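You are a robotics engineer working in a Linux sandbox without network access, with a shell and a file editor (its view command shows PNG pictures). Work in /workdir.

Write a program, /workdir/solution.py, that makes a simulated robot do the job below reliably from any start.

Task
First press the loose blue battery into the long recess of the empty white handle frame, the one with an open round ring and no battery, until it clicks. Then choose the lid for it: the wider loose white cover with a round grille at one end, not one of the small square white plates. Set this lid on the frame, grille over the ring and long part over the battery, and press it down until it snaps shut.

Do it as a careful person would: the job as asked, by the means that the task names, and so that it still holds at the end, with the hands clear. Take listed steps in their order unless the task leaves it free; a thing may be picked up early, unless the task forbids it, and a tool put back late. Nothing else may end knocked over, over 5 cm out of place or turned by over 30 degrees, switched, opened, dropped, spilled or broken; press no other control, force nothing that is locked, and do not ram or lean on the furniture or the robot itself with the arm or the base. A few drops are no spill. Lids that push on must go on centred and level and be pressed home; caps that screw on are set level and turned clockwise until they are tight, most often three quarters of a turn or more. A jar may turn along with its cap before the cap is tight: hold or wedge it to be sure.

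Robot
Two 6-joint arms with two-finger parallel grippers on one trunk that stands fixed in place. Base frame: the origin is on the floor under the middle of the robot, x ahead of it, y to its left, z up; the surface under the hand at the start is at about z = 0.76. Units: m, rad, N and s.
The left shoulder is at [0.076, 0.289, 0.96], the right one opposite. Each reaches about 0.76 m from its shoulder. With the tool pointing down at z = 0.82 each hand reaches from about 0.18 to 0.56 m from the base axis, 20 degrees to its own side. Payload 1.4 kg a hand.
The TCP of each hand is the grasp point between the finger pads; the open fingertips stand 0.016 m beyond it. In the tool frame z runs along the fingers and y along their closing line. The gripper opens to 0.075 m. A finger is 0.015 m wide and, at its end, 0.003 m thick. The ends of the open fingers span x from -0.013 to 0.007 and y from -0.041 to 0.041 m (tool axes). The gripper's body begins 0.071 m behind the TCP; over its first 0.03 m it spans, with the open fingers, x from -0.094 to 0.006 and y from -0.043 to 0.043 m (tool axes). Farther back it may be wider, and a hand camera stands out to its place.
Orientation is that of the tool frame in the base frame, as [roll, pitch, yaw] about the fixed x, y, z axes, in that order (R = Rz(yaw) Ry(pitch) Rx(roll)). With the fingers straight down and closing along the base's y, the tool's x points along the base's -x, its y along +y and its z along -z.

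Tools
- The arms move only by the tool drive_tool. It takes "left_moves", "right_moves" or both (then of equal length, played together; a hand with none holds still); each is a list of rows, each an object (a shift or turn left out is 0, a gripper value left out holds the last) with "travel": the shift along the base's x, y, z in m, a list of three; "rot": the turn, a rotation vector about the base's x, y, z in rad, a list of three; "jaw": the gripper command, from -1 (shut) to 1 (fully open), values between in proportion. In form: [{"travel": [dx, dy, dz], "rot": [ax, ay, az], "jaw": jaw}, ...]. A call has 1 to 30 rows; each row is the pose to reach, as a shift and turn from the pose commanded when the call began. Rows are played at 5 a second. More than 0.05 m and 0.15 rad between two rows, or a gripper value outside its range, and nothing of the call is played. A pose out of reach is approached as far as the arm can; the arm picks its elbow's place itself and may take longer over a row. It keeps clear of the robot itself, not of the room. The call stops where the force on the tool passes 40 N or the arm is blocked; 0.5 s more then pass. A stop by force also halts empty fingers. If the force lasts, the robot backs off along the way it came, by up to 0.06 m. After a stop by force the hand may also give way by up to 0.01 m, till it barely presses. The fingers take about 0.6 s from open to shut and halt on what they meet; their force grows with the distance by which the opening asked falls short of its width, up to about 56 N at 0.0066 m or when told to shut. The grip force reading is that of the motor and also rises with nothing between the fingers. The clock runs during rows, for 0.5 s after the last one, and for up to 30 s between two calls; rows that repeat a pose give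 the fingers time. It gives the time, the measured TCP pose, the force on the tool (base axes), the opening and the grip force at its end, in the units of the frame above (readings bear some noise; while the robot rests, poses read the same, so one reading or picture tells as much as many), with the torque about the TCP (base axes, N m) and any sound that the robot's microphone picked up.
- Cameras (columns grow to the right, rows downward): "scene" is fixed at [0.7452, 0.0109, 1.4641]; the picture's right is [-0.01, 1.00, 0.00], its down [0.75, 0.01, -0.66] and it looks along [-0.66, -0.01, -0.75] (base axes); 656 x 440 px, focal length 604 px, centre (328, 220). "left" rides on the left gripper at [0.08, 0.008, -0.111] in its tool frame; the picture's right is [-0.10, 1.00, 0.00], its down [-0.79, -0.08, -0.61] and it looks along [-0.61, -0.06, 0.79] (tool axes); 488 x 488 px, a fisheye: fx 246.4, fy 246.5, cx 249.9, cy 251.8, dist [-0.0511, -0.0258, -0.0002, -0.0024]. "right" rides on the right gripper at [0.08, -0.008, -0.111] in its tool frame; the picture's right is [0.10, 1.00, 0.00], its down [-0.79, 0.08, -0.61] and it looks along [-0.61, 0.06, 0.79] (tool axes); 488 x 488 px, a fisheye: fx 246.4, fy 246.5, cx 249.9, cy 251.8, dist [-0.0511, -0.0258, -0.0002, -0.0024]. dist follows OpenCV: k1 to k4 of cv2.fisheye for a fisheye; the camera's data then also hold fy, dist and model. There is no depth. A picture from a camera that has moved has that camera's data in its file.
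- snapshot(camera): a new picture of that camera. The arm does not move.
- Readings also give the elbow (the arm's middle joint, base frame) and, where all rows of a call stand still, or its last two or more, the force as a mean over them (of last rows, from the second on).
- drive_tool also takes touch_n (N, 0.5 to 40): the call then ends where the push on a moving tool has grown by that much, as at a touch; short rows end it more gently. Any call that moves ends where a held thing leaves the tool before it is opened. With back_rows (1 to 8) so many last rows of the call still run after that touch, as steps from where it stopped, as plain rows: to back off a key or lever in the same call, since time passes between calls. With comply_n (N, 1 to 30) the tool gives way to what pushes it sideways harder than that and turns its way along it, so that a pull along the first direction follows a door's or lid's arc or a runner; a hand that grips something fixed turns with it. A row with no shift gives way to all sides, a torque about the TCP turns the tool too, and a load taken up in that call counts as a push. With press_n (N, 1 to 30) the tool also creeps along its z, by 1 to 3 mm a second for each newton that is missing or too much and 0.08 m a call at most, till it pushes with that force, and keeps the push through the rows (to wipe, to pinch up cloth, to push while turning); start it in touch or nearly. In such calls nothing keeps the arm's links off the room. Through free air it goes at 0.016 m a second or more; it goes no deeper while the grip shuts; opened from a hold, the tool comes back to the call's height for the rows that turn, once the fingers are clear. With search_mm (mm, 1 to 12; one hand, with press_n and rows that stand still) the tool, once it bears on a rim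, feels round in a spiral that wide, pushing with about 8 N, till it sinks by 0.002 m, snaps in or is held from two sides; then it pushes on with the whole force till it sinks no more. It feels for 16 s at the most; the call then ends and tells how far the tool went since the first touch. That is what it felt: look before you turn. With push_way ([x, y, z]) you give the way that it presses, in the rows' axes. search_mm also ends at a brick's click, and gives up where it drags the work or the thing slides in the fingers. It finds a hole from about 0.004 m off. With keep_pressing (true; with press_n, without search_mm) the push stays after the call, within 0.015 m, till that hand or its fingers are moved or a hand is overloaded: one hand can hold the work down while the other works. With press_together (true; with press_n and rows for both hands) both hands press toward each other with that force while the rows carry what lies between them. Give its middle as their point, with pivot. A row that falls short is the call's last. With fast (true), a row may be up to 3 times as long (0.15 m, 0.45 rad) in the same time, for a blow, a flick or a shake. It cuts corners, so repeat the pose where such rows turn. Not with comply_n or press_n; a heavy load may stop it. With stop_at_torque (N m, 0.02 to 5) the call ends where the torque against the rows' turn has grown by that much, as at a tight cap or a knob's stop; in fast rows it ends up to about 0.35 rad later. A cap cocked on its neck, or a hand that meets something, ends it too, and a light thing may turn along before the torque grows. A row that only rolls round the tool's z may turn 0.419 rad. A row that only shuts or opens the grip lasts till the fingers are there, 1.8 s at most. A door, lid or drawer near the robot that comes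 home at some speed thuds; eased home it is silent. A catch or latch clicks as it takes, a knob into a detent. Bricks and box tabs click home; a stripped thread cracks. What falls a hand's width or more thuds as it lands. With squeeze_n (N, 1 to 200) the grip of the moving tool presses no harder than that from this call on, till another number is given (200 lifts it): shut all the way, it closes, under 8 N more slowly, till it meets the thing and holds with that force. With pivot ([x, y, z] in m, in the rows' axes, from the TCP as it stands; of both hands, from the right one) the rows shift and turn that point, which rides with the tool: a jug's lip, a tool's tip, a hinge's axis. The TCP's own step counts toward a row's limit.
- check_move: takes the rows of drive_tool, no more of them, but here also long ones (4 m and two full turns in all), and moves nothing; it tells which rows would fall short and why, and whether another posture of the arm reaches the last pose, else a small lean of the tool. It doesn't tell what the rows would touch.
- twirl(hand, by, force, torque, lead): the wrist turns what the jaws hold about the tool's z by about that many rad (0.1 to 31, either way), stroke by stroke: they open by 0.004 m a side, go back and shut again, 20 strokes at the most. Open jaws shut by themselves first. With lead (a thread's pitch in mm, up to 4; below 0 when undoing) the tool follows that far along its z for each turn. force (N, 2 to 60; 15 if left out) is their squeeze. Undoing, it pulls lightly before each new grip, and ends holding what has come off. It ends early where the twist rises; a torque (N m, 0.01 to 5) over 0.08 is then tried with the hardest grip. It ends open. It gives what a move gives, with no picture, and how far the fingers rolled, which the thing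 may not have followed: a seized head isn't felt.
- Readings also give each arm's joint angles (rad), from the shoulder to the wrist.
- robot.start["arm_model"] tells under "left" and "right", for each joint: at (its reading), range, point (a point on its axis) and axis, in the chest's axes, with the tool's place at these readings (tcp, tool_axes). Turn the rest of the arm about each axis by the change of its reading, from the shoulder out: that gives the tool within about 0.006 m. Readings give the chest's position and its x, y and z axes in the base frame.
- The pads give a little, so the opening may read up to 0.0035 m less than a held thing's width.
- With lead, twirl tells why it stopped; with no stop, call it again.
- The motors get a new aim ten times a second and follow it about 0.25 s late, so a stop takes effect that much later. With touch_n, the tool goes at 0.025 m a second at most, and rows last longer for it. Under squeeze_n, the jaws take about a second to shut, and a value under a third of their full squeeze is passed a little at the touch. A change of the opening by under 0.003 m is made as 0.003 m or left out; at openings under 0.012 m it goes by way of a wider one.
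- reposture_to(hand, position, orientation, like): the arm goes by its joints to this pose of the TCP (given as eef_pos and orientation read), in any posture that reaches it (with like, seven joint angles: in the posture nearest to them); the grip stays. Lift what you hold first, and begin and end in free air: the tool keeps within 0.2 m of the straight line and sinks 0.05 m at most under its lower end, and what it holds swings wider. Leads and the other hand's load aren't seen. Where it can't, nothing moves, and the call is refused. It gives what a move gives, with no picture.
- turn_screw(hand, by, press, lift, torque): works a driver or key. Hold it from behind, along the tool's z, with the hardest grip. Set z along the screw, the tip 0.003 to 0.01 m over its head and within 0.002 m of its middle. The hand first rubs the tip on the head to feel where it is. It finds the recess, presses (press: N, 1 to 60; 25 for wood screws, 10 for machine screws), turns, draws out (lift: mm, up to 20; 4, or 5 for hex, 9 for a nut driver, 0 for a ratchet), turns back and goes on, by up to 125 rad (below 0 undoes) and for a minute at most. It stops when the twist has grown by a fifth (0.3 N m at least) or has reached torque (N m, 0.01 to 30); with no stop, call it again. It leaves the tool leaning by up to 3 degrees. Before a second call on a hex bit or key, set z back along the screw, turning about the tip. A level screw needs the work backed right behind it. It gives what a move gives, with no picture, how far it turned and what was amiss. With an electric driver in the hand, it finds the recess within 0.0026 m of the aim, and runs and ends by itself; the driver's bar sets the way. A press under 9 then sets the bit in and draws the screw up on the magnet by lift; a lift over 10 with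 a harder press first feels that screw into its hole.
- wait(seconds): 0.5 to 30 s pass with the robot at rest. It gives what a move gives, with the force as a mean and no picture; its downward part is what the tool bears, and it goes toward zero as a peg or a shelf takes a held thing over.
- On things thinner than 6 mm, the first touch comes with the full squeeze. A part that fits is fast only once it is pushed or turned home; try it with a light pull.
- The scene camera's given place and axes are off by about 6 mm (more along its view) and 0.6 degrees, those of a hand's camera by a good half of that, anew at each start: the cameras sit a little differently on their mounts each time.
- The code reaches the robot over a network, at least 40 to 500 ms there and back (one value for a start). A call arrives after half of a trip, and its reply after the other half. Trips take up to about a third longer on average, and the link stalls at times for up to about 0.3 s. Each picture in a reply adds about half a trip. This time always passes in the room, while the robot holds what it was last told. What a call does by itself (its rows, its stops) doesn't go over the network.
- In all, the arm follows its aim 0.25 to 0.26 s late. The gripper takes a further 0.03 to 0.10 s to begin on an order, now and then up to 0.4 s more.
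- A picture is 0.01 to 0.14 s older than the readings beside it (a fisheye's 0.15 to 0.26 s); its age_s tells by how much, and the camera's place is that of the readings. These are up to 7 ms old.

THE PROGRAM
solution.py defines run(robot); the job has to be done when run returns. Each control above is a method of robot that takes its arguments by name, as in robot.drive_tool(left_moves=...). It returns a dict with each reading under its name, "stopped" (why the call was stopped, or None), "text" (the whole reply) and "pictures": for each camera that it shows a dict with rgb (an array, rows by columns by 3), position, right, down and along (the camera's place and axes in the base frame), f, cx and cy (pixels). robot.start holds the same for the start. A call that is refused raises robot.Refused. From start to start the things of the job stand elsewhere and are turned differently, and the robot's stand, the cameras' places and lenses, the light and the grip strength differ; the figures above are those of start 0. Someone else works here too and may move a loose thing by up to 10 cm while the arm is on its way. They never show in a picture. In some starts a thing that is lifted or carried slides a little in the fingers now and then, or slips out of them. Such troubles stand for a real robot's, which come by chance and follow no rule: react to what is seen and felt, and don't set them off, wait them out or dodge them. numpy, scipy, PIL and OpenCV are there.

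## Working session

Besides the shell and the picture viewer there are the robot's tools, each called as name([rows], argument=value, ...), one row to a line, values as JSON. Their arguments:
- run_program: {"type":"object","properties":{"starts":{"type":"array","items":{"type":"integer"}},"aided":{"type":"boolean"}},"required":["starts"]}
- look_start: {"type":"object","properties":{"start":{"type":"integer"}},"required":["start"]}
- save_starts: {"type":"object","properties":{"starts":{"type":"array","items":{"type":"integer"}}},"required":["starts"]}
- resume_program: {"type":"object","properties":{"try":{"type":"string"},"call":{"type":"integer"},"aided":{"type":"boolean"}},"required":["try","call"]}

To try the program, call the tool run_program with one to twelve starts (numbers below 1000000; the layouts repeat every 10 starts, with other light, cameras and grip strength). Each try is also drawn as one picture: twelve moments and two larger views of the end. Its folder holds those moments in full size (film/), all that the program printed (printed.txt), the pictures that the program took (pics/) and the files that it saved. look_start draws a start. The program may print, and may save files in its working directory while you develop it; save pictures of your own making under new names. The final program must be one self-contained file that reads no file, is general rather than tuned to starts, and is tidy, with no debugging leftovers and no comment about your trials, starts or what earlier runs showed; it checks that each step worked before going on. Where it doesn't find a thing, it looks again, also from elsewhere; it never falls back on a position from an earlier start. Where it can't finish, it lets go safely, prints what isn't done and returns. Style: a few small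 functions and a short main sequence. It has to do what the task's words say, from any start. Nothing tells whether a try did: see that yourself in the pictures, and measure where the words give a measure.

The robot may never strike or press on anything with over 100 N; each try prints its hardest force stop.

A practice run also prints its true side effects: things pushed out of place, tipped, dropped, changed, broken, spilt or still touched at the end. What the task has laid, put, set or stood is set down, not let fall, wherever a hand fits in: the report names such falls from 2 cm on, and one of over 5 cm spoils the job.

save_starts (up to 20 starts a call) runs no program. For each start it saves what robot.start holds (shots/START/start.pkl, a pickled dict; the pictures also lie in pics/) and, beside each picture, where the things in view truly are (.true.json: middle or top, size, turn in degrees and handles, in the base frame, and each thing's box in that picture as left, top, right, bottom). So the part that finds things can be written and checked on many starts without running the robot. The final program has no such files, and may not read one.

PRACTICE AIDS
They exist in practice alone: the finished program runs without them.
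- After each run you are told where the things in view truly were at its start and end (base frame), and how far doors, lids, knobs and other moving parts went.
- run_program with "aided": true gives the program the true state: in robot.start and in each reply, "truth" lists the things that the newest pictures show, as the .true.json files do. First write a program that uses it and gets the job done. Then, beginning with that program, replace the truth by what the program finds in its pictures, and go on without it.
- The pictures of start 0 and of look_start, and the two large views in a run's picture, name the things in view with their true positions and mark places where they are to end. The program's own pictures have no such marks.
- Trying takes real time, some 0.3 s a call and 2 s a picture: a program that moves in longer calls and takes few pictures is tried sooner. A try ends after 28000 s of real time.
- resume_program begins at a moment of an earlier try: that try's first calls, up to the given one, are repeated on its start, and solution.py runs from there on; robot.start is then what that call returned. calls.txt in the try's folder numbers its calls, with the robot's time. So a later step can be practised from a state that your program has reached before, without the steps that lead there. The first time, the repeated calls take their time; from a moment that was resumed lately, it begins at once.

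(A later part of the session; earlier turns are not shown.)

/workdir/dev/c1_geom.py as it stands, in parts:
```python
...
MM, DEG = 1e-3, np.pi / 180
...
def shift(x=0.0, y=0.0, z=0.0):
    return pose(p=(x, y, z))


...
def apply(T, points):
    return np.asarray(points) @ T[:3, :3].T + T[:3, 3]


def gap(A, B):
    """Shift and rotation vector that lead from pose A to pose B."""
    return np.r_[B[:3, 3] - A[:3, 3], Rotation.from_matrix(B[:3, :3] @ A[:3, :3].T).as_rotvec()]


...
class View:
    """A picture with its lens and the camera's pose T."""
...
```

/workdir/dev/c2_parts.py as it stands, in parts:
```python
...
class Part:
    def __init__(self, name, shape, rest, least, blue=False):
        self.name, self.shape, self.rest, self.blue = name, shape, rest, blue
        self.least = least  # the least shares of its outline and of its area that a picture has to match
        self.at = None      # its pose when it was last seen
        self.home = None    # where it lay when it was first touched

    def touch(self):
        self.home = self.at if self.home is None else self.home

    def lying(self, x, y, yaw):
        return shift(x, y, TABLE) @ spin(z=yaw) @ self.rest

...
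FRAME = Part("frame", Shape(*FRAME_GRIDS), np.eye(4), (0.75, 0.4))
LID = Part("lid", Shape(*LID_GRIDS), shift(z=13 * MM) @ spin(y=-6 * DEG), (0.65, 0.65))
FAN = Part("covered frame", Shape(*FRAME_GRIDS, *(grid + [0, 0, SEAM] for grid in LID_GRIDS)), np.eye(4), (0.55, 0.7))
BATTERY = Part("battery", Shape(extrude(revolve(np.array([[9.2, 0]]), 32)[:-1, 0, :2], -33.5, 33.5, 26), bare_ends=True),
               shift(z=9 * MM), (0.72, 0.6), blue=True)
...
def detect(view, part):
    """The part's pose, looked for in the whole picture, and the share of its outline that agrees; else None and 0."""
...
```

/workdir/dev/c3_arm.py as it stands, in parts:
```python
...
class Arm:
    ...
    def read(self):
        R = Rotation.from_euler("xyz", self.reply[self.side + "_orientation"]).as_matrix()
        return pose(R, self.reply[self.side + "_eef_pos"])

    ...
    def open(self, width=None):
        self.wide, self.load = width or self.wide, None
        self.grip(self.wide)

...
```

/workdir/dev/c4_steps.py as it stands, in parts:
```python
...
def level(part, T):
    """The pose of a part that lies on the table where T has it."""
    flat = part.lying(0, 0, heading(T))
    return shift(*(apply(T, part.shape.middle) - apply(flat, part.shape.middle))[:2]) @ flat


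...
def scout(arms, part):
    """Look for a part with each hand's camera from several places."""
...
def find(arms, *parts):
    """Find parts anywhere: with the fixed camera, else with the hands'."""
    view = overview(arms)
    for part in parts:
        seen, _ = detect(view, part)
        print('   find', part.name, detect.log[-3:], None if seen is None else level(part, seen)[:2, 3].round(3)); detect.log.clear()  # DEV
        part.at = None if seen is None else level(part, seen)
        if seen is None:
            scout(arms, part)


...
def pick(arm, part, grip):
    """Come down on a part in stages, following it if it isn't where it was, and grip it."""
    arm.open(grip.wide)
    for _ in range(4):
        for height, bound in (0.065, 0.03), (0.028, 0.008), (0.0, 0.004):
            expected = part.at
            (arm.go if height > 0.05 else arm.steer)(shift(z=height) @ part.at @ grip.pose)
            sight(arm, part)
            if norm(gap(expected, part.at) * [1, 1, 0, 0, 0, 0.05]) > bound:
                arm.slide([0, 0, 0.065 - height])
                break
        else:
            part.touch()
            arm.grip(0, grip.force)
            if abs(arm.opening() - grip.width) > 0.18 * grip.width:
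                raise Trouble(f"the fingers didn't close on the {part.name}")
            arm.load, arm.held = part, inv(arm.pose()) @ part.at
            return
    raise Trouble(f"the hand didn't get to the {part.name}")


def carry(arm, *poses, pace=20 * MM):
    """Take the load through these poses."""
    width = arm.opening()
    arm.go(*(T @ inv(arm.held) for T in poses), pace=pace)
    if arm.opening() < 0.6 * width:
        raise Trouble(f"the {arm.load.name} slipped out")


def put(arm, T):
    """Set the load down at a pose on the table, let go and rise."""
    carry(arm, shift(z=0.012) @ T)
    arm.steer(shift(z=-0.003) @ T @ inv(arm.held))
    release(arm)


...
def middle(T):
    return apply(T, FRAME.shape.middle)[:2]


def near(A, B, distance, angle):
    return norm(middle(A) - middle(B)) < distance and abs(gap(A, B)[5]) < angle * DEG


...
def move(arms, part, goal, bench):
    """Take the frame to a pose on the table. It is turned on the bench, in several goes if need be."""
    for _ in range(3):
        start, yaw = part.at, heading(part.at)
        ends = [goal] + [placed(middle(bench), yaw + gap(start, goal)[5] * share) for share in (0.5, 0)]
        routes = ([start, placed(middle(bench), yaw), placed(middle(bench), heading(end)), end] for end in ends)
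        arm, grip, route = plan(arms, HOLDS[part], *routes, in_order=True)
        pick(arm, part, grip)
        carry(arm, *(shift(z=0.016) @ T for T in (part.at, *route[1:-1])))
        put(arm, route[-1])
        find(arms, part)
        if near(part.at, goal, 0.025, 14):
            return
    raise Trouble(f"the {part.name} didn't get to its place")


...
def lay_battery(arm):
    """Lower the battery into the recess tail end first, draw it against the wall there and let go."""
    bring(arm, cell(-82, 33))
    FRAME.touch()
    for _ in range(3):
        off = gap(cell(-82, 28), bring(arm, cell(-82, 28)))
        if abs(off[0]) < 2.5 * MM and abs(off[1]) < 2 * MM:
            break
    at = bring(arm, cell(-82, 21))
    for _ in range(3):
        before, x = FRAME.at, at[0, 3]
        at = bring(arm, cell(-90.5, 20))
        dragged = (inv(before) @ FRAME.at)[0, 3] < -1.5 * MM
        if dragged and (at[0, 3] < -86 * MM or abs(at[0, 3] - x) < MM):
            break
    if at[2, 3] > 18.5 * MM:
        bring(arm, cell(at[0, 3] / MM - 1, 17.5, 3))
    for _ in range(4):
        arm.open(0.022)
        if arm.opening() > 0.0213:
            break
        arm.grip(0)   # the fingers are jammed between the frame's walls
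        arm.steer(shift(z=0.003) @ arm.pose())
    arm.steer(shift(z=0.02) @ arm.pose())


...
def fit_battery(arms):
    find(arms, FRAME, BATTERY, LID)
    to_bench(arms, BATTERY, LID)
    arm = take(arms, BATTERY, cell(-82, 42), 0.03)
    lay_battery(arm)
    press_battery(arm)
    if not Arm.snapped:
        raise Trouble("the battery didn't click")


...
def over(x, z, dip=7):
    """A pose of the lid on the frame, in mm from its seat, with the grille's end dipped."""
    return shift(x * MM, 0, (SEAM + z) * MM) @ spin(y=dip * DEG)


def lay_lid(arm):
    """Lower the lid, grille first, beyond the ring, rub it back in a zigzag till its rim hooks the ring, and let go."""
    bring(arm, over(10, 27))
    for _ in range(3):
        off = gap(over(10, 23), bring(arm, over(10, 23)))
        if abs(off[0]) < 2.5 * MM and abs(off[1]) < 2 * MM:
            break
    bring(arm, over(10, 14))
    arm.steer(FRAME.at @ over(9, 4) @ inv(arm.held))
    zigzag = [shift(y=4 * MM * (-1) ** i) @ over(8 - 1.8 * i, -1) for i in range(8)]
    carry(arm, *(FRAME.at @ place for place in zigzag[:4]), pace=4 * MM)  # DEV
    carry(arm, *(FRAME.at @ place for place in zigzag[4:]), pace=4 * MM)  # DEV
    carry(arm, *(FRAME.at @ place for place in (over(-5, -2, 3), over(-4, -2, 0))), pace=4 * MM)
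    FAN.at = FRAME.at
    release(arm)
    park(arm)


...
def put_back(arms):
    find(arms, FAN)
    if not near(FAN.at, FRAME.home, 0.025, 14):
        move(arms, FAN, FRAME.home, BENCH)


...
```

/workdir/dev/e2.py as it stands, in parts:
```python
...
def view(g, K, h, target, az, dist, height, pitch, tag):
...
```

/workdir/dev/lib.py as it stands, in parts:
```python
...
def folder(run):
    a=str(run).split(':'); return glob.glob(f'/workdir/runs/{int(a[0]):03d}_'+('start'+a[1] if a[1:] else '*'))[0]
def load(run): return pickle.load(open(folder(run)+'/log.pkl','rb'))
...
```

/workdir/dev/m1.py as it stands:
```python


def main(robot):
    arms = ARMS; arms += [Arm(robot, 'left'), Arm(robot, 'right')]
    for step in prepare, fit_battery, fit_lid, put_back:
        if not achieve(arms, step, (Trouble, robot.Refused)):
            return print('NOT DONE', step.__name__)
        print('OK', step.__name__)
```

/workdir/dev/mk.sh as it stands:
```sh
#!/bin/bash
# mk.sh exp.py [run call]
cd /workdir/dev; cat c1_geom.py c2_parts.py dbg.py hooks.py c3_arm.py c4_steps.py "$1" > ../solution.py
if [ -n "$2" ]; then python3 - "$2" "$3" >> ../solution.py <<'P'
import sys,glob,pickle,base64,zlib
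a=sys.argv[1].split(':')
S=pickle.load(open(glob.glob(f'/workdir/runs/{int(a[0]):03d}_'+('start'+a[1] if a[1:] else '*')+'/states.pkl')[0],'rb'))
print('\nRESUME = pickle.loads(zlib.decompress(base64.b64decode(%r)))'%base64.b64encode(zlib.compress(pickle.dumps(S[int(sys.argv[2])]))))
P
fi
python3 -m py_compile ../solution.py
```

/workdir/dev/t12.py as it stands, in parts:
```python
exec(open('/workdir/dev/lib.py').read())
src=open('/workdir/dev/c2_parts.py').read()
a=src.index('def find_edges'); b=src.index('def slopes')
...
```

```bash
cd /workdir; cat dev/lib.py; cat > dev/t20.py <<'P'
exec(open('/workdir/dev/lib.py').read())
import glob, json, re
def grounded(view, part, T):
    m = apply(T, part.shape.middle); ray = m - view.T[:3,3]
    z = apply(part.lying(0,0,0), part.shape.middle)[2]
    return level(part, shift(*ray*(z-m[2])/ray[2]) @ T)
for f in sys.argv[1:]:
  d=folder(f); tr={}
  for l in open(d+'/out.txt'):
    m=re.match(r'\s*(\d+) t.*w[\d.]+ .*?F\[\s*(-?\d+)\.\s+(-?\d+)\.\] (-?\d+)',l)
    if m: tr[int(m.group(1))]=np.array(list(map(int,m.groups()[1:3])))
  out=f
  for p in sorted(glob.glob(d+'/pics/*_scene.png'))[1:9]:
    n=int(p[-13:-10]); t=tr[max(k for k in tr if k<=n)]
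    j=json.load(open(p[:-3]+'json')); j['rgb']=cv2.imread(p)[...,::-1]; j.setdefault('f', j.get('focal_px')); v=View(j)
    for part in FRAME, FAN:
        T=detect(v,part)[0]
        if T is not None: out+=' %s%s%s'%(part.name[0], (level(part,T)[:2,3]*1000-t).round().astype(int), (grounded(v,part,T)[:2,3]*1000-t).round().astype(int))
  print(out)
P
python3 dev/t20.py 54:10 54:11 54:14 54:15 53:17 53:22 52:13
```

```text
for f in ('c1_geom','c2_parts','dbg','hooks','c3_arm','c4_steps'): exec(open(f'/workdir/dev/{f}.py').read())
import glob,sys
def folder(run):
    a=str(run).split(':'); return glob.glob(f'/workdir/runs/{int(a[0]):03d}_'+('start'+a[1] if a[1:] else '*'))[0]
def load(run): return pickle.load(open(folder(run)+'/log.pkl','rb'))
def looks(run): return [l for l in load(run) if l['kind']=='look']
54:10 f[-1  6][-3  6] c[ -50 -138][ -50 -138] f[-4  3][-3  3] c[ -10 -164][  -9 -164] f[-1  3][-5  4] c[  42 -198][  42 -198] f[-1  4][-5  4] c[  39 -197][  39 -197] c[-87  94][-90  95] c[0 5][-3  5] c[-1  5][-3  5]
54:11 f[ 4 -2][-4 -2] c[  72 -248][  74 -247] f[-1 -1][-5 -1] c[  54 -231][  56 -230] f[-1 -2][-5 -2] c[  89 -214][  91 -213] f[ 0 -1][-5 -1] c[  88 -213][  90 -212] c[ -2 -75][-17 -74] c[ 3 -2][-4 -1] c[ 4 -2][-4 -1]
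54:14 f[7 3][-4  3] c[ 144 -251][ 135 -254] f[12  5][-2  4] c[  50 -205][  40 -209] f[13  5][-2  3] c[  47 -201][  36 -206] c[118 -37][ 88 -39] c[24  3][-4  2] c[26  6][-4  5] c[25  7][-7  6] c[26  7][-6  6]
54:15 f[-3  5][-3  5] c[ -12 -247][  -8 -238] f[-2  5][-3  4] c[  33 -144][  37 -136] f[-3  4][-4  4] c[  29 -145][  33 -137] c[-44 -96][-45 -97] c[-2  6][-3  5] c[-2  6][-3  5]
53:17 f[-8  8][-8  9] f[-8  7][-8  8] f[-8  7][-8  8] f[-9  6][-8  8] c[ 2 -4][5 6] c[19 91][ 22 100] c[-11  -3][-9  7] c[-10  -1][-8  7]
53:22 f[ 0 -6][ 5 -4] c[ 129 -137][ 134 -134] f[ 0 -6][ 5 -4] c[ 128 -138][ 134 -134] f[ 1 -5][ 4 -4] c[  41 -145][  47 -140] f[ 2 -5][ 4 -4] c[  39 -146][  45 -142] c[-13  15][-13  15] c[-17  17][-19  17] c[-17  17][-19  17] c[-17  17][-19  17]
52:13 f[14  5][ 0 13] c[  27 -195][  17 -194] f[13  5][ 0 12] c[  25 -197][  14 -196] f[13  5][ 0 12] c[  31 -199][  21 -198] c[35 17][18 26] c[17  5][-1 13] c[17  4][-1 13]
```

```bash
cd /workdir; python3 - <<'P'
import re
p='dev/c4_steps.py'; s=open(p).read()
s=s.replace('''        seen, _ = detect(view, part)
        print('   find', part.name, detect.log[-3:], None if seen is None else level(part, seen)[:2, 3].round(3)); detect.log.clear()  # DEV
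        part.at = None if seen is None else level(part, seen)
        if seen is None:
            scout(arms, part)
''','''        seen, part.at = detect(view, part)[0], None
        if seen is None:
            scout(arms, part)
        else:   # from so far off, its direction is surer than its distance
            place, rest = apply(seen, part.shape.middle), apply(level(part, seen), part.shape.middle)
            ray = place - view.T[:3, 3]
            part.at = level(part, shift(*ray * (rest - place)[2] / ray[2]) @ seen)
        print('   find', part.name, detect.log[-3:], part.at[:2, 3].round(3)); detect.log.clear()  # DEV
''')
s=s.replace('''        carry(arm, *(shift(z=0.016) @ T for T in (part.at, *route[1:-1])))
        put(arm, route[-1])
''','''        bias = np.clip(middle(part.at) - middle(start), -0.02, 0.02)   # of this arm against the fixed camera
        carry(arm, *(shift(z=0.016) @ T for T in (part.at, *route[1:-1])))
        put(arm, shift(*bias) @ route[-1])
''')
s=s.replace('''    FRAME.touch()
    for _ in range(3):
        off = gap(cell''','''    for _ in range(3):
        off = gap(cell''')
s=s.replace('''    find(arms, FRAME, BATTERY, LID)
''','''    find(arms, FRAME, BATTERY, LID)
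    FRAME.mark_home()
''')
s=s.replace('part.touch()','part.mark_home()')
s=s.replace('''    carry(arm, *(FRAME.at @ place for place in zigzag[:4]), pace=4 * MM)  # DEV
    carry(arm, *(FRAME.at @ place for place in zigzag[4:]), pace=4 * MM)  # DEV
    carry(arm, *(FRAME.at @ place for place in (over(-5, -2, 3), over(-4, -2, 0))), pace=4 * MM)
''','''    for places in zigzag[:4], zigzag[4:], [over(-5, -2, 3), over(-4, -2, 0)]:
        carry(arm, *(FRAME.at @ place for place in places), pace=4 * MM)
''')
s=s.replace("if near(part.at, goal, 0.025, 14):","if near(part.at, goal, 0.03, 15):").replace("if not near(FAN.at, FRAME.home, 0.025, 14):","if not near(FAN.at, FRAME.home, 0.03, 15):")
open(p,'w').write(s)
p='dev/c2_parts.py'; s=open(p).read()
s=s.replace("def touch(self):","def mark_home(self):").replace("# where it lay when it was first touched","# where it lay before the robot moved it")
open(p,'w').write(s)
P
bash dev/mk.sh m1.py
```

```text
(no output)
```

run_program(starts=[12,23,16,27,18,19], aided=true)

```text
start 12: the program ran to its end; ended at 613 s after 368 calls; force stops 0; side effects: none; picture: runs/055_start12/film.png
truly, at the start (base frame, m): handle frame middle [0.217, -0.07, 0.771], turned 9.0 degrees; battery cell middle [0.335, 0.22, 0.769], turned 90.0 degrees; rear shell middle [0.387, -0.15, 0.779], turned 90.0 degrees; screw tray middle [0.619, 0.078, 0.773], turned 94.0 degrees; screw tray middle [0.638, 0.165, 0.773], turned 96.0 degrees; fan rotor middle [0.588, -0.372, 0.793], turned to 0.0 degrees (shut 0.0, open 360.0); motor housing middle [0.588, -0.372, 0.773], turned -135.0 degrees; driver bit middle [0.623, 0.365, 0.778], turned to 0.0 degrees (shut 0.0, open 360.0)
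truly, at the end (base frame, m): handle frame middle [0.351, -0.003, 0.771], turned 91.0 degrees; motor lead middle [0.555, -0.342, 0.775]; fan rotor middle [0.588, -0.372, 0.793], turned to 0.0 degrees (shut 0.0, open 360.0); air speed tester middle [0.497, 0.558, 0.778], turned 90.0 degrees; motor housing middle [0.588, -0.372, 0.773], turned -135.0 degrees; driver bit middle [0.623, 0.365, 0.778], turned to 0.0 degrees (shut 0.0, open 360.0); rear shell middle [0.347, -0.002, 0.788], turned 90.0 degrees; battery cell middle [0.386, -0.003, 0.771], turned 89.0 degrees; cooling plate middle [0.669, -0.401, 0.762], turned 82.0 degrees
truly, parts that move: fan rotor turns from 0 (shut) to 360 (open) degrees: 0 at the start, 0 to 0 on the way, 0 at the end; driver bit turns from 0 (shut) to 360 (open) degrees: 0 at the start, 0 to 0 on the way, 0 at the end; vane wheel turns from 0 (shut) to 360 (open) degrees: 0 at the start, 0 to 0 on the way, 0 at the end; fan rotor turns from 0 (shut) to 360 (open) degrees: 0 at the start, 0 to 0 on the way, 0 at the end; fan rotor turns from 0 (shut) to 360 (open) degrees: 0 at the start, 0 to 0 on the way, 0 at the end; driver lever turns from 0 (shut) to 7 (open) degrees: -0 at the start, -0 to -0 on the way, -0 at the end; fan button slides from 0 (shut) to 1 (open) mm: -0 at the start, -0 to -0 on the way, -0 at the end
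OK prepare
OK fit_battery
Trouble: the lid didn't snap.
Trouble: the lid didn't snap.
Trouble: the lid didn't snap.
Trouble: the lid didn't snap.
NOT DONE fit_lid

start 23: the program ran to its end; ended at 226 s after 116 calls; force stops 0; side effects: none; picture: runs/055_start23/film.png
truly, at the start (base frame, m): handle frame middle [0.369, 0.003, 0.771], turned 90.0 degrees; rear shell middle [0.387, -0.2, 0.779], turned 90.0 degrees; battery cell middle [0.335, 0.17, 0.769], turned 90.0 degrees; screw tray middle [0.619, 0.028, 0.773], turned 94.0 degrees; screw tray middle [0.638, 0.115, 0.773], turned 96.0 degrees; driver bit middle [0.623, 0.315, 0.778], turned to 0.0 degrees (shut 0.0, open 360.0); vane wheel middle [0.438, 0.47, 0.783], turned to 0.0 degrees (shut 0.0, open 360.0); fan rotor middle [0.588, -0.422, 0.793], turned to 0.0 degrees (shut 0.0, open 360.0); motor housing middle [0.588, -0.422, 0.773], turned -135.0 degrees
truly, at the end (base frame, m): handle frame middle [0.352, -0.001, 0.771], turned 96.0 degrees; motor plug middle [0.535, -0.379, 0.763], turned -130.0 degrees; motor lead middle [0.555, -0.392, 0.775]; air speed tester middle [0.497, 0.508, 0.778], turned 90.0 degrees; fan rotor middle [0.588, -0.422, 0.793], turned to 0.0 degrees (shut 0.0, open 360.0); motor housing middle [0.588, -0.422, 0.773], turned -135.0 degrees; rear shell middle [0.35, -0.001, 0.784], turned 96.0 degrees; driver bit middle [0.623, 0.315, 0.778], turned to 0.0 degrees (shut 0.0, open 360.0)
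truly, parts that move: driver bit turns from 0 (shut) to 360 (open) degrees: 0 at the start, 0 to 0 on the way, 0 at the end; vane wheel turns from 0 (shut) to 360 (open) degrees: 0 at the start, 0 to 0 on the way, 0 at the end; fan rotor turns from 0 (shut) to 360 (open) degrees: 0 at the start, 0 to 0 on the way, 0 at the end; fan button slides from 0 (shut) to 1 (open) mm: -0 at the start, -0 to -0 on the way, -0 at the end; fan rotor turns from 0 (shut) to 360 (open) degrees: 0 at the start, 0 to 0 on the way, 0 at the end; fan rotor turns from 0 (shut) to 360 (open) degrees: 0 at the start, 0 to 0 on the way, 0 at the end; driver lever turns from 0 (shut) to 7 (open) degrees: -0 at the start, -0 to -0 on the way, -0 at the end
OK prepare
OK fit_battery
Trouble: the frame isn't seen.
OK fit_lid
OK put_back

start 16: the program ran to its end; ended at 367 s after 204 calls; force stops 0; side effects: none; picture: runs/055_start16/film.png
truly, at the start (base frame, m): handle frame middle [0.339, -0.023, 0.771], turned -20.0 degrees; battery cell middle [0.385, 0.12, 0.769], turned 90.0 degrees; rear shell middle [0.437, -0.25, 0.779], turned 90.0 degrees; screw tray middle [0.669, -0.021, 0.773], turned 94.0 degrees
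truly, at the end (base frame, m): handle frame middle [0.338, -0.021, 0.771], turned -20.0 degrees; cell charger plug middle [0.488, 0.61, 0.83], turned 90.0 degrees; air speed tester middle [0.546, 0.458, 0.778], turned 90.0 degrees; rear shell middle [0.338, -0.019, 0.784], turned -19.0 degrees; fan rotor middle [0.638, -0.472, 0.793], turned to 0.0 degrees (shut 0.0, open 360.0); motor housing middle [0.638, -0.472, 0.773], turned -135.0 degrees; cell charger cord middle [0.533, 0.65, 0.769]; driver bit middle [0.673, 0.265, 0.778], turned to 0.0 degrees (shut 0.0, open 360.0)
truly, parts that move: vane wheel turns from 0 (shut) to 360 (open) degrees: 0 at the start, 0 to 0 on the way, 0 at the end; fan rotor turns from 0 (shut) to 360 (open) degrees: 0 at the start, 0 to 0 on the way, 0 at the end; fan button slides from 0 (shut) to 1 (open) mm: -0 at the start, -0 to -0 on the way, -0 at the end; fan rotor turns from 0 (shut) to 360 (open) degrees: 0 at the start, 0 to 0 on the way, 0 at the end; fan rotor turns from 0 (shut) to 360 (open) degrees: 0 at the start, 0 to 0 on the way, 0 at the end; driver bit turns from 0 (shut) to 360 (open) degrees: 0 at the start, 0 to 0 on the way, 0 at the end
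OK prepare
OK fit_battery
Trouble: the lid didn't snap.
OK fit_lid
OK put_back

start 27: the program ran to its end; ended at 242 s after 129 calls; force stops 0; side effects: none; picture: runs/055_start27/film.png
truly, at the start (base frame, m): handle frame middle [0.261, -0.029, 0.771], turned -165.0 degrees; battery cell middle [0.335, 0.12, 0.769], turned 90.0 degrees; rear shell middle [0.387, -0.25, 0.779], turned 90.0 degrees; screw tray middle [0.619, -0.022, 0.773], turned 94.0 degrees; screw tray middle [0.638, 0.065, 0.773], turned 96.0 degrees; vane wheel middle [0.438, 0.42, 0.783], turned to 0.0 degrees (shut 0.0, open 360.0)
truly, at the end (base frame, m): handle frame middle [0.26, -0.03, 0.771], turned -163.0 degrees; vane wheel middle [0.438, 0.42, 0.783], turned to 0.0 degrees (shut 0.0, open 360.0); air speed tester middle [0.497, 0.458, 0.778], turned 90.0 degrees; motor plug middle [0.535, -0.429, 0.763], turned -130.0 degrees; cell charger plug middle [0.438, 0.61, 0.83], turned 90.0 degrees; motor lead middle [0.555, -0.442, 0.775]; rear shell middle [0.26, -0.031, 0.784], turned -163.0 degrees; fan rotor middle [0.588, -0.472, 0.793], turned to 0.0 degrees (shut 0.0, open 360.0); motor housing middle [0.588, -0.472, 0.773], turned -135.0 degrees; cell charger cord middle [0.484, 0.65, 0.769]; driver bit middle [0.623, 0.265, 0.778], turned to 0.0 degrees (shut 0.0, open 360.0)
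truly, parts that move: vane wheel turns from 0 (shut) to 360 (open) degrees: 0 at the start, 0 to 0 on the way, 0 at the end; driver bit turns from 0 (shut) to 360 (open) degrees: 0 at the start, 0 to 0 on the way, 0 at the end; fan rotor turns from 0 (shut) to 360 (open) degrees: 0 at the start, 0 to 0 on the way, 0 at the end; driver lever turns from 0 (shut) to 7 (open) degrees: -0 at the start, -0 to -0 on the way, -0 at the end; fan button slides from 0 (shut) to 1 (open) mm: -0 at the start, -0 to -0 on the way, -0 at the end; fan rotor turns from 0 (shut) to 360 (open) degrees: 0 at the start, 0 to 0 on the way, 0 at the end; fan rotor turns from 0 (shut) to 360 (open) degrees: 0 at the start, 0 to 0 on the way, 0 at the end
OK prepare
OK fit_battery
OK fit_lid
OK put_back

start 18: the program ran to its end; ended at 540 s after 275 calls; force stops 0; side effects: none; picture: runs/055_start18/film.png
truly, at the start (base frame, m): handle frame middle [0.363, 0.073, 0.771], turned 64.0 degrees; battery cell middle [0.385, 0.22, 0.769], turned 90.0 degrees; rear shell middle [0.437, -0.15, 0.779], turned 90.0 degrees
truly, at the end (base frame, m): handle frame middle [0.361, 0.077, 0.771], turned 65.0 degrees; rear shell middle [0.36, 0.078, 0.784], turned 65.0 degrees; air speed tester middle [0.546, 0.558, 0.778], turned 90.0 degrees; fan rotor middle [0.638, -0.372, 0.793], turned to 0.0 degrees (shut 0.0, open 360.0); motor housing middle [0.638, -0.372, 0.773], turned -135.0 degrees; driver bit middle [0.673, 0.365, 0.778], turned to 0.0 degrees (shut 0.0, open 360.0)
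truly, parts that move: vane wheel turns from 0 (shut) to 360 (open) degrees: 0 at the start, 0 to 0 on the way, 0 at the end; fan rotor turns from 0 (shut) to 360 (open) degrees: 0 at the start, 0 to 0 on the way, 0 at the end; fan rotor turns from 0 (shut) to 360 (open) degrees: 0 at the start, 0 to 0 on the way, 0 at the end; fan rotor turns from 0 (shut) to 360 (open) degrees: 0 at the start, 0 to 0 on the way, 0 at the end; driver bit turns from 0 (shut) to 360 (open) degrees: 0 at the start, 0 to 0 on the way, 0 at the end; fan button slides from 0 (shut) to 1 (open) mm: -0 at the start, -0 to -0 on the way, -0 at the end
OK prepare
OK fit_battery
Trouble: the lid didn't snap.
Trouble: the lid didn't snap.
OK fit_lid
OK put_back

start 19: the program ran to its end; ended at 399 s after 202 calls; force stops 0; side effects: none; picture: runs/055_start19/film.png
truly, at the start (base frame, m): handle frame middle [0.328, -0.012, 0.771], turned 27.0 degrees; rear shell middle [0.387, -0.2, 0.779], turned 90.0 degrees; battery cell middle [0.335, 0.17, 0.769], turned 90.0 degrees; screw tray middle [0.619, 0.028, 0.773], turned 94.0 degrees; fan rotor middle [0.588, -0.422, 0.793], turned to 0.0 degrees (shut 0.0, open 360.0); screw tray middle [0.638, 0.115, 0.773], turned 96.0 degrees; motor housing middle [0.588, -0.422, 0.773], turned -135.0 degrees; vane wheel middle [0.438, 0.47, 0.783], turned to 0.0 degrees (shut 0.0, open 360.0); driver bit middle [0.623, 0.315, 0.778], turned to 0.0 degrees (shut 0.0, open 360.0); fan rotor middle [0.745, -0.123, 0.793], turned to 0.0 degrees (shut 0.0, open 360.0); motor housing middle [0.745, -0.123, 0.773], turned 142.0 degrees
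truly, at the end (base frame, m): handle frame middle [0.328, -0.01, 0.771], turned 28.0 degrees; vane wheel middle [0.438, 0.47, 0.783], turned to 0.0 degrees (shut 0.0, open 360.0); air speed tester middle [0.497, 0.508, 0.778], turned 90.0 degrees; motor lead middle [0.555, -0.392, 0.775]; fan rotor middle [0.588, -0.422, 0.793], turned to 0.0 degrees (shut 0.0, open 360.0); motor housing middle [0.588, -0.422, 0.773], turned -135.0 degrees; rear shell middle [0.328, -0.009, 0.784], turned 29.0 degrees; driver bit middle [0.623, 0.315, 0.778], turned to 0.0 degrees (shut 0.0, open 360.0); cooling plate middle [0.669, -0.451, 0.762], turned 82.0 degrees
truly, parts that move: fan rotor turns from 0 (shut) to 360 (open) degrees: 0 at the start, 0 to 0 on the way, 0 at the end; vane wheel turns from 0 (shut) to 360 (open) degrees: 0 at the start, 0 to 0 on the way, 0 at the end; driver bit turns from 0 (shut) to 360 (open) degrees: 0 at the start, 0 to 0 on the way, 0 at the end; fan rotor turns from 0 (shut) to 360 (open) degrees: 0 at the start, 0 to 0 on the way, 0 at the end; fan rotor turns from 0 (shut) to 360 (open) degrees: 0 at the start, 0 to 0 on the way, 0 at the end; fan button slides from 0 (shut) to 1 (open) mm: -0 at the start, -0 to -0 on the way, -0 at the end
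OK prepare
OK fit_battery
Trouble: the lid didn't snap.
OK fit_lid
OK put_back
```

```bash
cd /workdir; cat dev/sum.sh; bash dev/sum.sh 055 12 | cut -c1-190
```

```text
#!/bin/bash
# sum.sh run : the lid laying and the pinch in short
f() { sed 's/ t *[0-9.]* [lr] p\[[^]]*\]//; s/ b\[[^r]*/ /; s/ \+/ /g; s/\[ /[/g; s/\. / /g; s/\.\]/]/g; s/ \]/]/g' | cut -c1-100; }
for d in /workdir/runs/$(printf %03d $1)_start${2:-*}; do echo == $d | sed 's/.workdir.runs.//'
awk '/ w5[4-9]\.[0-9] .* r\[/ {a[n++]=$0; next} /rel|see frame/ {next} n>6 && / w7[0-9]/ {for(i=n-5;i<n;i++) print a[i]; print} {n=0}' $d/out.txt | f
grep -A2 "side " $d/out.txt | f; grep Trouble $d/out.txt | cut -c1-100
done
== 045_start12awk: fatal: cannot open file `/workdir/runs/045_start12/out.txt' for reading: No such file or directory
grep: /workdir/runs/045_start12/out.txt: No such file or directory
grep: /workdir/runs/045_start12/out.txt: No such file or directory
```

```bash
cd /workdir; bash dev/sum.sh 55 12 | cut -c1-190
```

```text
== 055_start12
105 off[1 1 4] F[0 -2 1] w59.1 F[300 -15] -178 r[-37.5 -1.5 39] y-2 t10 z1 
107 off[-0 0 8] F[-2 -4 4] w59.1 F[300 -15] -178 r[-38.6 -3.5 34] y-2 t10 z-5 
108 off[-4 -4 9] F[-4 -4 5] w59.1 F[300 -15] -178 r[-39.6 -3.4 33] y-1 t9 z-4 
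109 off[-10 -6 9] F[-2 -0 4] w59.1 F[300 -15] -178 r[-40.6 -2.4 31] y-1 t8 z-4 
110 off[-7 -2 12] F[-5 -5 5] w59.1 F[301 -15] -178 r[-44.5 -1.2 28] y-2 t2 z1 
111 off[-3 -1 9] F[-4 -3 3] w74.8 F[301 -15] -178 r[-46.5 -1.2 28] y-2 t2 z1 
181 off[-1 -2 1] F[-2 -3 1] w59.1 F[302 -12] -177 r[-36.5 -0.8 37] y-1 t10 z-1 
183 off[0 2 9] F[-2 -4 4] w59.1 F[302 -12] -177 r[-37.6 -2.7 34] y-2 t11 z-5 
184 off[-5 -5 10] F[-4 -4 4] w59.1 F[302 -13] -177 r[-38.7 -3.7 33] y-1 t10 z-5 
185 off[-10 -6 9] F[-4 -5 4] w59.1 F[302 -13] -177 r[-39.7 -3.6 32] y-1 t8 z-4 
186 off[-8 -2 12] F[-5 -3 5] w59.1 F[303 -13] -177 r[-42.6 -2.5 28] y-2 t2 z1 
187 off[-1 2 8] F[-2 -0 3] w75.1 F[304 -13] -177 r[-42.6 -2.5 28] y-2 t2 z1 
257 off[-2 -3 1] F[-1 -3 1] w59.1 F[305 -13] -176 r[-35.5 -1.1 38] y-2 t10 z-1 
259 off[-1 3 9] F[-2 -1 4] w59.1 F[305 -13] -176 r[-36.7 -3 34] y-2 t10 z-5 
260 off[-6 -5 8] F[-4 -4 3] w59.1 F[305 -13] -176 r[-37.7 -3 32] y-1 t9 z-4 
261 off[-11 -6 8] F[-4 -4 4] w59.1 F[305 -13] -176 r[-39.7 -2.8 31] y-1 t7 z-4 
262 off[-8 -2 11] F[-6 -4 4] w59.1 F[308 -12] -177 r[-40.6 -2.6 28] y-1 t2 z2 
263 off[-6 -1 8] F[-4 -3 4] w74.8 F[308 -12] -177 r[-41.6 -2.5 28] y-1 t2 z1 
331 off[1 1 5] F[1 -0 2] w59.1 F[308 -13] -177 r[-36.5 -0.8 41] y-1 t9 z4 
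333 off[2 3 7] F[-1 -1 4] w59.1 F[308 -13] -177 r[-37.6 -2.7 33] y-1 t9 z-4 
334 off[-5 -4 7] F[-3 -5 4] w59.1 F[308 -13] -177 r[-38.6 -2.7 32] y-1 t9 z-4 
335 off[-10 -6 6] F[-4 -4 4] w59.1 F[308 -12] -177 r[-40.6 -1.6 31] y-1 t7 z-3 
336 off[-4 -1 10] F[-4 -4 3] w59.1 F[309 -13] -176 r[-47.5 -0.3 29] y-2 t2 z1 
337 off[-1 -0 8] F[-3 -2 3] w74.8 F[309 -13] -176 r[-47.5 -0.3 28] y-2 t4 z-1 
 side c0.57 #33 [9.4 20.9 -0.6 mm | 5.0 1.4 0.6 deg]
127 off[-1 -4 4] F[-4 -4 1] w74.8 F[300 -4] -178 r[-46 -13.2 65] y-1 t43 z25
128 off[-2 0 6] F[-3 -3 2] w30.5 F[301 -3] -178 r[-45.9 -12.2 66] y0 t44 z25
--
 side c0.56 #49 [9.7 22.0 0.4 mm | -4.0 1.6 1.5 deg]
203 off[-1 -1 4] F[-2 -2 1] w75.1 F[300 -9] -178 r[-43 -14.3 62] y-2 t43 z22
204 off[-1 -2 2] F[-3 -2 2] w29.7 F[300 -8] -178 r[-44 -13.3 62] y-2 t43 z22
--
 side c0.54 #65 [11.2 21.3 -0.1 mm | -3.3 2.2 0.6 deg]
279 off[-3 -3 1] F[-2 -2 2] w75.1 F[302 -9] -178 r[-42 -13.3 63] y-2 t43 z23
280 off[-1 -2 2] F[-2 -1 2] w29.7 F[302 -9] -178 r[-42 -13.3 63] y-2 t43 z23
--
 side c0.58 #80 [13.5 19.5 0.2 mm | -3.6 2.5 0.7 deg]
353 off[-2 -2 2] F[-3 -1 2] w75.1 F[295 -6] -179 r[-47.7 -13.1 64] y-1 t47 z23
354 off[-1 -2 2] F[-4 -0 1] w29.7 F[295 -5] -179 r[-47.7 -13.1 64] y-1 t46 z23
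Trouble: the lid didn't snap.
Trouble: the lid didn't snap.
Trouble: the lid didn't snap.
Trouble: the lid didn't snap.
```

```bash
cd /workdir; for s in 16 18 19 23 27; do bash dev/sum.sh 55 $s | grep -v "^--"; done
```

```text
== 055_start16
 75 off[1 2 4] F[0 0 1] w58.9 F[291 3] 178 r[-37.5 1.5 45] y0 t6 z11 
 77 off[0 3 4] F[0 0 1] w58.9 F[291 3] 178 r[-38.5 1.5 35] y1 t7 z1 
 78 off[-2 0 2] F[-2 -3 1] w58.9 F[292 3] 180 r[-41.5 -3 32] y-1 t6 z-1 
 79 off[-2 -1 2] F[-2 -4 -0] w58.9 F[291 3] 180 r[-49.5 0 33] y-1 t6 z0 
 80 off[-0 2 6] F[-3 -3 1] w58.9 F[292 2] 180 r[-51.5 0 31] y-1 t2 z6 
 81 off[-0 2 6] F[0 0 0] w75.0 F[292 2] 180 r[-52.5 0 29] y-1 t2 z3 
151 off[-2 -0 -4] F[1 4 -1] w58.9 F[294 -6] 180 r[-35.5 -1 42] y1 t8 z6 
153 off[-1 -0 -4] F[1 4 -2] w58.9 F[294 -6] 180 r[-37.5 3 35] y3 t6 z2 
154 off[-2 0 2] F[-3 -3 0] w58.9 F[295 -8] -177 r[-42.6 -1.5 33] y-1 t6 z1 
155 off[-2 -1 1] F[-2 -4 -1] w58.9 F[296 -8] -175 r[-47.3 1.6 32] y-3 t6 z0 
156 off[0 2 5] F[-3 -3 2] w58.9 F[296 -9] -175 r[-51.3 2 31] y-3 t0 z7 
157 off[-0 2 5] F[0 -0 -0] w75.0 F[296 -9] -175 r[-51.3 2 29] y-3 t2 z3 
 side c0.59 #26 [11.1 8.3 -2.2 mm | -2.9 -0.1 2.7 deg]
 97 off[-0 -1 4] F[-2 -2 4] w75.0 F[291 -4] 180 r[-52.5 -13 61] y-1 t40 z22
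 98 off[0 0 3] F[-2 -2 1] w30.1 F[292 -3] 180 r[-51.5 -12 62] y-1 t40 z22
 side c0.58 #42 [12.0 9.7 -1.2 mm | -4.4 -0.7 2.5 deg]
173 off[-0 -1 3] F[-1 -1 1] w75.0 F[292 -4] 180 r[-51.5 -13 60] y-1 t42 z20 
174 off[-0 -1 2] F[-0 -1 1] w30.4 F[292 -3] 180 r[-51.5 -13 61] y-1 t41 z20
Trouble: the lid didn't snap.
== 055_start18
 79 off[-0 -2 2] F[-2 -3 0] w58.7 F[308 13] 180 r[-39.5 2 42] y-1 t7 z8 
 81 off[1 0 1] F[2 0 0] w58.7 F[308 13] 180 r[-38.5 0 37] y0 t7 z3 
 82 off[-1 -1 3] F[-3 -4 0] w58.7 F[308 14] 180 r[-42.5 -3 33] y0 t7 z-1 
 83 off[-2 -1 3] F[-3 -4 2] w58.7 F[308 15] 180 r[-48.5 -1 33] y0 t7 z-1 
 84 off[-0 1 6] F[-3 -3 0] w58.7 F[309 14] -179 r[-52.5 2 30] y-1 t1 z4 
 85 off[-0 1 4] F[-2 -3 1] w74.8 F[309 14] -179 r[-52.5 2 29] y-1 t2 z3 
153 off[1 1 5] F[1 -0 2] w59.0 F[296 -1] 180 r[-36.5 0 41] y-2 t10 z3 
155 off[-2 -3 9] F[-1 -5 4] w59.0 F[296 0] 180 r[-36.5 0 35] y-3 t11 z-5 
156 off[-7 -9 9] F[-4 -4 4] w59.0 F[296 -1] 180 r[-37.5 1 32] y-2 t9 z-4 
157 off[-12 -8 9] F[-5 -5 5] w59.0 F[296 -1] 180 r[-38.5 0 31] y-1 t8 z-4 
158 off[-10 -3 13] F[-5 -2 6] w59.0 F[299 -0] 179 r[-41.5 0.2 28] y-1 t2 z2 
159 off[-8 -2 10] F[-4 -2 4] w74.8 F[300 -0] 179 r[-41.5 0.2 28] y-1 t2 z1 
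225 off[1 2 4] F[0 -1 1] w59.0 F[312 -4] -178 r[-38.4 2.5 44] y-1 t7 z10 
227 off[2 2 4] F[2 0 1] w59.0 F[312 -4] -178 r[-37.5 0.5 33] y-1 t7 z-2 
228 off[-2 -2 3] F[-2 -4 1] w59.0 F[312 -4] -178 r[-41.6 -2.3 32] y-1 t7 z-2 
229 off[-2 -2 3] F[-2 -4 1] w59.0 F[312 -3] -179 r[-48.5 -1.1 32] y0 t7 z-2 
230 off[-2 1 3] F[-4 -3 1] w59.0 F[312 -3] -179 r[-50.5 -0 25] y0 t1 z0 
231 off[-2 1 3] F[-2 -1 0] w74.8 F[312 -3] -179 r[-50.5 -0 24] y0 t0 z-1 
 side c0.62 #28 [7.2 21.6 -14.0 mm | -3.1 -2.3 -8.4 deg]
101 off[-3 -3 2] F[-2 -3 2] w74.8 F[296 -6] -179 r[-52.7 -12 58] y0 t43 z19
102 off[-3 -4 -1] F[-1 -2 1] w29.5 F[296 -5] -179 r[-52.7 -12 59] y0 t42 z19
 side c0.56 #43 [5.7 16.6 -8.1 mm | 2.3 -5.0 0.0 deg]
175 off[1 -2 5] F[-3 -2 2] w75.0 F[307 -2] -179 r[-41.7 -12.2 59] y0 t43 z20
176 off[2 -1 3] F[1 -2 1] w29.5 F[308 1] -179 r[-40.7 -11.2 60] y0 t44 z21
 side c0.68 #57 [5.0 1.7 -13.0 mm | -2.0 -3.9 3.6 deg]
247 off[-2 -2 3] F[-2 -2 2] w74.8 F[300 -2] -178 r[-50.8 -9 53] y0 t43 z12 
248 off[-1 -2 0] F[-1 -1 1] w24.6 ['heard: snap'] F[300 -1] -178 r[-50.8 -9 53] y0 t43 z12 
Trouble: the lid didn't snap.
Trouble: the lid didn't snap.
== 055_start19
 80 off[-1 -1 -4] F[2 4 -1] w58.7 F[291 5] -179 r[-36.4 6.7 42] y-2 t6 z9 
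 82 off[-1 -3 6] F[-2 -5 2] w58.7 F[290 5] -179 r[-40.5 1.8 31] y-1 t7 z-4 
 83 off[-5 -7 7] F[-3 -4 3] w58.7 F[290 5] -179 r[-41.5 1.8 31] y-1 t7 z-4 
 84 off[-10 -7 7] F[-7 -8 4] w58.7 F[291 6] 180 r[-41.5 1 30] y0 t7 z-3 
 85 off[-4 -1 10] F[-4 -3 3] w58.7 F[292 8] 179 r[-49.5 0 29] y1 t2 z2 
 86 off[-0 1 9] F[-2 -2 3] w74.9 F[292 8] 179 r[-49.5 0 27] y1 t3 z-2 
152 off[-2 -1 1] F[-2 -4 -0] w58.9 F[306 -18] -177 r[-37.4 1.3 43] y1 t6 z11 
154 off[-1 -3 1] F[-2 -5 1] w58.9 F[306 -18] -177 r[-35.3 4.2 34] y0 t7 z0 
155 off[-2 -0 1] F[-3 -3 1] w58.9 F[306 -18] -177 r[-40.7 -3.6 33] y0 t7 z-2 
156 off[-1 -2 2] F[-2 -4 1] w58.9 F[306 -18] -176 r[-48.6 -1.2 33] y0 t7 z-1 
157 off[-2 0 2] F[-1 -2 -0] w58.9 F[306 -18] -176 r[-50.5 -0.1 26] y0 t2 z0 
158 off[-1 1 2] F[-2 -3 -0] w74.9 F[306 -18] -176 r[-50.5 -0.1 24] y0 t0 z-1 
 side c0.45 #27 [11.1 35.6 -4.7 mm | -3.5 6.1 -2.4 deg]
102 off[-1 -1 4] F[-1 -1 3] w74.9 F[296 -11] 180 r[-49.5 -14 58] y0 t43 z16
103 off[-1 -2 3] F[-2 -1 2] w0.0 F[297 -6] 179 r[-49.3 -12 56] y1 t42 z13
 side c0.73 #41 [-0.1 5.4 -5.9 mm | -0.7 1.5 3.2 deg]
174 off[1 -2 5] F[-3 -2 3] w74.9 F[302 -10] -176 r[-51.1 -9 54] y0 t44 z13
175 off[1 -2 4] F[-4 -3 2] w24.5 ['heard: snap'] F[302 -9] -176 r[-51.1 -9 55] y0 t44 z13
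Trouble: the lid didn't snap.
== 055_start23
 82 off[-2 2 4] F[-0 -0 2] w58.8 F[322 4] 180 r[-37.5 3 43] y0 t8 z9 
 84 off[-0 -2 4] F[-2 -4 0] w58.8 F[322 4] -179 r[-39.5 1.8 33] y-2 t9 z-4 
 85 off[-4 -5 5] F[-4 -3 4] w58.8 F[322 4] -179 r[-40.5 1.8 32] y-2 t9 z-4 
 86 off[-6 -4 5] F[-4 -4 2] w58.8 F[322 5] 180 r[-43.5 1 32] y-1 t8 z-4 
 87 off[-4 -0 7] F[-4 -3 3] w58.8 F[324 5] 180 r[-46.5 1 28] y-1 t2 z1 
 88 off[-1 3 7] F[-2 -1 1] w74.7 F[324 5] 180 r[-49.5 1 28] y-1 t3 z0 
 side c0.68 #28 [4.8 9.7 14.5 mm | 3.0 -0.8 2.8 deg]
104 off[-2 -2 2] F[-3 -4 1] w74.7 F[298 -7] -173 r[-51 -12.2 64] y0 t42 z23
105 off[0 -0 3] F[1 -2 1] w25.2 ['heard: snap'] F[298 -3] -174 r[-50.5 -9.2 63] y0 t44 z20
Trouble: the frame isn't seen.
== 055_start27
 79 off[-0 0 3] F[-0 -0 1] w58.8 F[301 -13] -177 r[-35.3 3.2 40] y-1 t7 z6 
 81 off[-1 -1 4] F[-2 -4 2] w58.8 F[300 -13] -177 r[-37.5 -0.7 32] y-1 t8 z-4 
 82 off[-5 -4 6] F[-3 -4 2] w58.8 F[301 -12] -178 r[-37.5 -1.5 32] y0 t8 z-4 
 83 off[-9 -4 6] F[-5 -4 3] w58.8 F[301 -12] -178 r[-40.6 -2.4 31] y1 t7 z-4 
 84 off[-5 0 10] F[-4 -3 3] w58.8 F[302 -13] -177 r[-45.6 -1.3 28] y-1 t2 z1 
 85 off[-4 1 8] F[-3 -2 5] w74.7 F[301 -12] -178 r[-50.5 -1 28] y1 t3 z-1 
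 side c0.67 #28 [10.3 8.9 3.2 mm | 0.9 -2.2 -3.0 deg]
101 off[0 -2 4] F[-2 -4 3] w74.7 F[298 9] 177 r[-48.9 -11.9 57] y1 t44 z15
102 off[1 -1 2] F[-3 -2 2] w25.2 ['heard: snap'] F[298 13] 178 r[-49.2 -7.9 57] y0 t44 z16
```

```bash
cd /workdir; sed -n '/^ 9[0-9] /,/^112 /p' runs/055_start12/out.txt | cut -c1-170 | head -50
```

```text
 91 t139.8 r p[ 334. -149.  807.] off[ 2. -0.  4.] F[-0. -1.  2.] w75.1   F[300. -15.] -178 b[-85.5   0.2  11. ] y-2 t9 z1
     see lid l0.99 #23 fix [   0.1   -0.1   -0.5 mm |  -0.2  -0.3   0.0 deg] moved [-1.6  2.5] 0.0
 93 t142.6 r p[ 333. -149.  806.] off[ 1. -0.  2.] F[-0.  2.  1.] w55.1   F[300. -15.] -178 b[-85.5   0.2  11. ] y-2 t9 z1
 94 t145.6 r p[ 332. -150.  841.] off[-3. -2. -6.] F[-1.  0. -2.] w54.8   F[300. -15.] -178 b[-85.5   0.2  11. ] y-2 t9 z1
 95 t148.2 r p[284.   9. 840.] off[-0. -2.  1.] F[-5. -7. -1.] w58.9   F[300. -15.] -178 r[-42.3 -24.3  62. ] y-3 t6 z29 b[-85.5   0.2  11. ] y-2 t9 z1
     see frame l0.98 f0.97 #24 fix [   0.2   -0.0    3.2 mm |  -0.3  -1.3  -0.0 deg] moved [-2.2 -9. ] 1.4
     rel [   7.0  -26.8   44.3 mm |  -0.1   5.3  -1.7 deg] hand [   0.2    2.5   33.6 mm |   0.1  -1.0 -90.2 deg]
 97 t150.8 r p[283. -18. 833.] off[-3.  1. -4.] F[ 2.  3. -2.] w59.1   F[300. -15.] -178 r[-38.4   1.5  58. ] y-1 t7 z24 b[-85.5   0.2  11. ] y-2 t9 z1
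     see frame l0.95 f0.93 #25 fix [   0.1   -0.1   -2.9 mm |  -0.4  -0.9  -0.0 deg] moved [-0.6 -0.3] -0.5
     rel [   9.4    0.1   42.3 mm |   0.2   5.9   0.1 deg] hand [   0.1    2.9   33.6 mm |  -0.3  -1.7 -90.1 deg]
 99 t152.7 r p[281. -19. 830.] off[-1. -1. -3.] F[ 2.  3. -1.] w59.1   F[300. -15.] -178 r[-37.4   3.5  52. ] y-2 t7 z18 b[-85.5   0.2  11. ] y-2 t9 z1
     see frame l0.95 f0.90 #26 fix [   0.1   -0.1   -2.0 mm |  -0.6  -0.7  -0.0 deg] moved [-1.9  2. ] 0.3
     rel [   9.2    3.1   39.0 mm |  -1.1   5.7  -0.1 deg] hand [   0.3    2.3   33.2 mm |  -0.1  -1.3 -90.3 deg]
101 t154.7 r p[279. -18. 829.] off[-1. -3.  2.] F[-1. -3. -0.] w59.1   F[300. -15.] -178 r[-35.4   1.4  50. ] y-2 t9 z14 b[-85.5   0.2  11. ] y-2 t9 z1
     see frame l0.95 f0.92 #27 fix [   0.0   -0.1   -2.7 mm |  -0.6  -0.2  -0.0 deg] moved [1.3 0.8] -0.2
     rel [  12.9    2.3   38.4 mm |  -0.4   6.7  -0.1 deg] hand [   0.1    2.5   33.3 mm |   0.0  -1.4 -90.1 deg]
103 t156.3 r p[281. -17. 828.] off[-1. -1.  1.] F[-1. -4.  1.] w59.1   F[300. -15.] -178 r[-36.5  -0.5  47. ] y-2 t9 z10 b[-85.5   0.2  11. ] y-2 t9 z1
     see frame l0.91 f0.93 #28 fix [   0.1   -0.1   -0.7 mm |  -0.4  -0.4  -0.0 deg] moved [ 0.4 -0.1] -0.1
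     rel [  11.4    1.5   35.8 mm |  -0.5   6.4   0.0 deg] hand [   0.2    2.3   33.3 mm |   0.1  -1.2 -90.2 deg]
105 t158.1 r p[282. -15. 820.] off[1. 1. 4.] F[ 0. -2.  1.] w59.1   F[300. -15.] -178 r[-37.5  -1.5  39. ] y-2 t10 z1 b[-85.5   0.2  11. ] y-2 t9 z1
     see frame l0.93 f0.95 #29 fix [   0.0   -0.0   -1.2 mm |  -0.3  -0.2  -0.0 deg] moved [-0.1  0.2] 0.0
     rel [  10.4   -0.3   28.1 mm |  -0.8   6.8  -0.4 deg] hand [   0.1    2.5   33.7 mm |   0.6  -1.0 -90.0 deg]
107 t160.1 r p[283. -15. 816.] off[-0.  0.  8.] F[-2. -4.  4.] w59.1   F[300. -15.] -178 r[-38.6  -3.5  34. ] y-2 t10 z-5 b[-86.5   0.2  11. ] y-2 t9 z1
108 t163.1 r p[285. -15. 815.] off[-4. -4.  9.] F[-4. -4.  5.] w59.1   F[300. -15.] -178 r[-39.6  -3.4  33. ] y-1 t9 z-4 b[-86.5   0.2  11. ] y-2 t9 z1
109 t166.3 r p[287. -17. 815.] off[-10.  -6.   9.] F[-2. -0.  4.] w59.1   F[300. -15.] -178 r[-40.6  -2.4  31. ] y-1 t8 z-4 b[-85.5   0.2  15. ] y-2 t9 z3
110 t167.7 r p[294. -17. 817.] off[-7. -2. 12.] F[-5. -5.  5.] w59.1   F[301. -15.] -178 r[-44.5  -1.2  28. ] y-2 t2 z1 b[-86.5   0.2  11. ] y-2 t9 z1
111 t169.7 r p[298. -15. 814.] off[-3. -1.  9.] F[-4. -3.  3.] w74.8   F[301. -15.] -178 r[-46.5  -1.2  28. ] y-2 t2 z1 b[-86.5   0.2  11. ] y-2 t9 z1
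112 t170.9 r p[297. -20. 859.] off[-2. -4. -5.] F[-1.  0. -0.] w75.1   F[301. -15.] -178 r[-46.5  -1.2  28. ] y-2 t2 z1 b[-86.5   0.2  11. ] y-2 t9 z1
```

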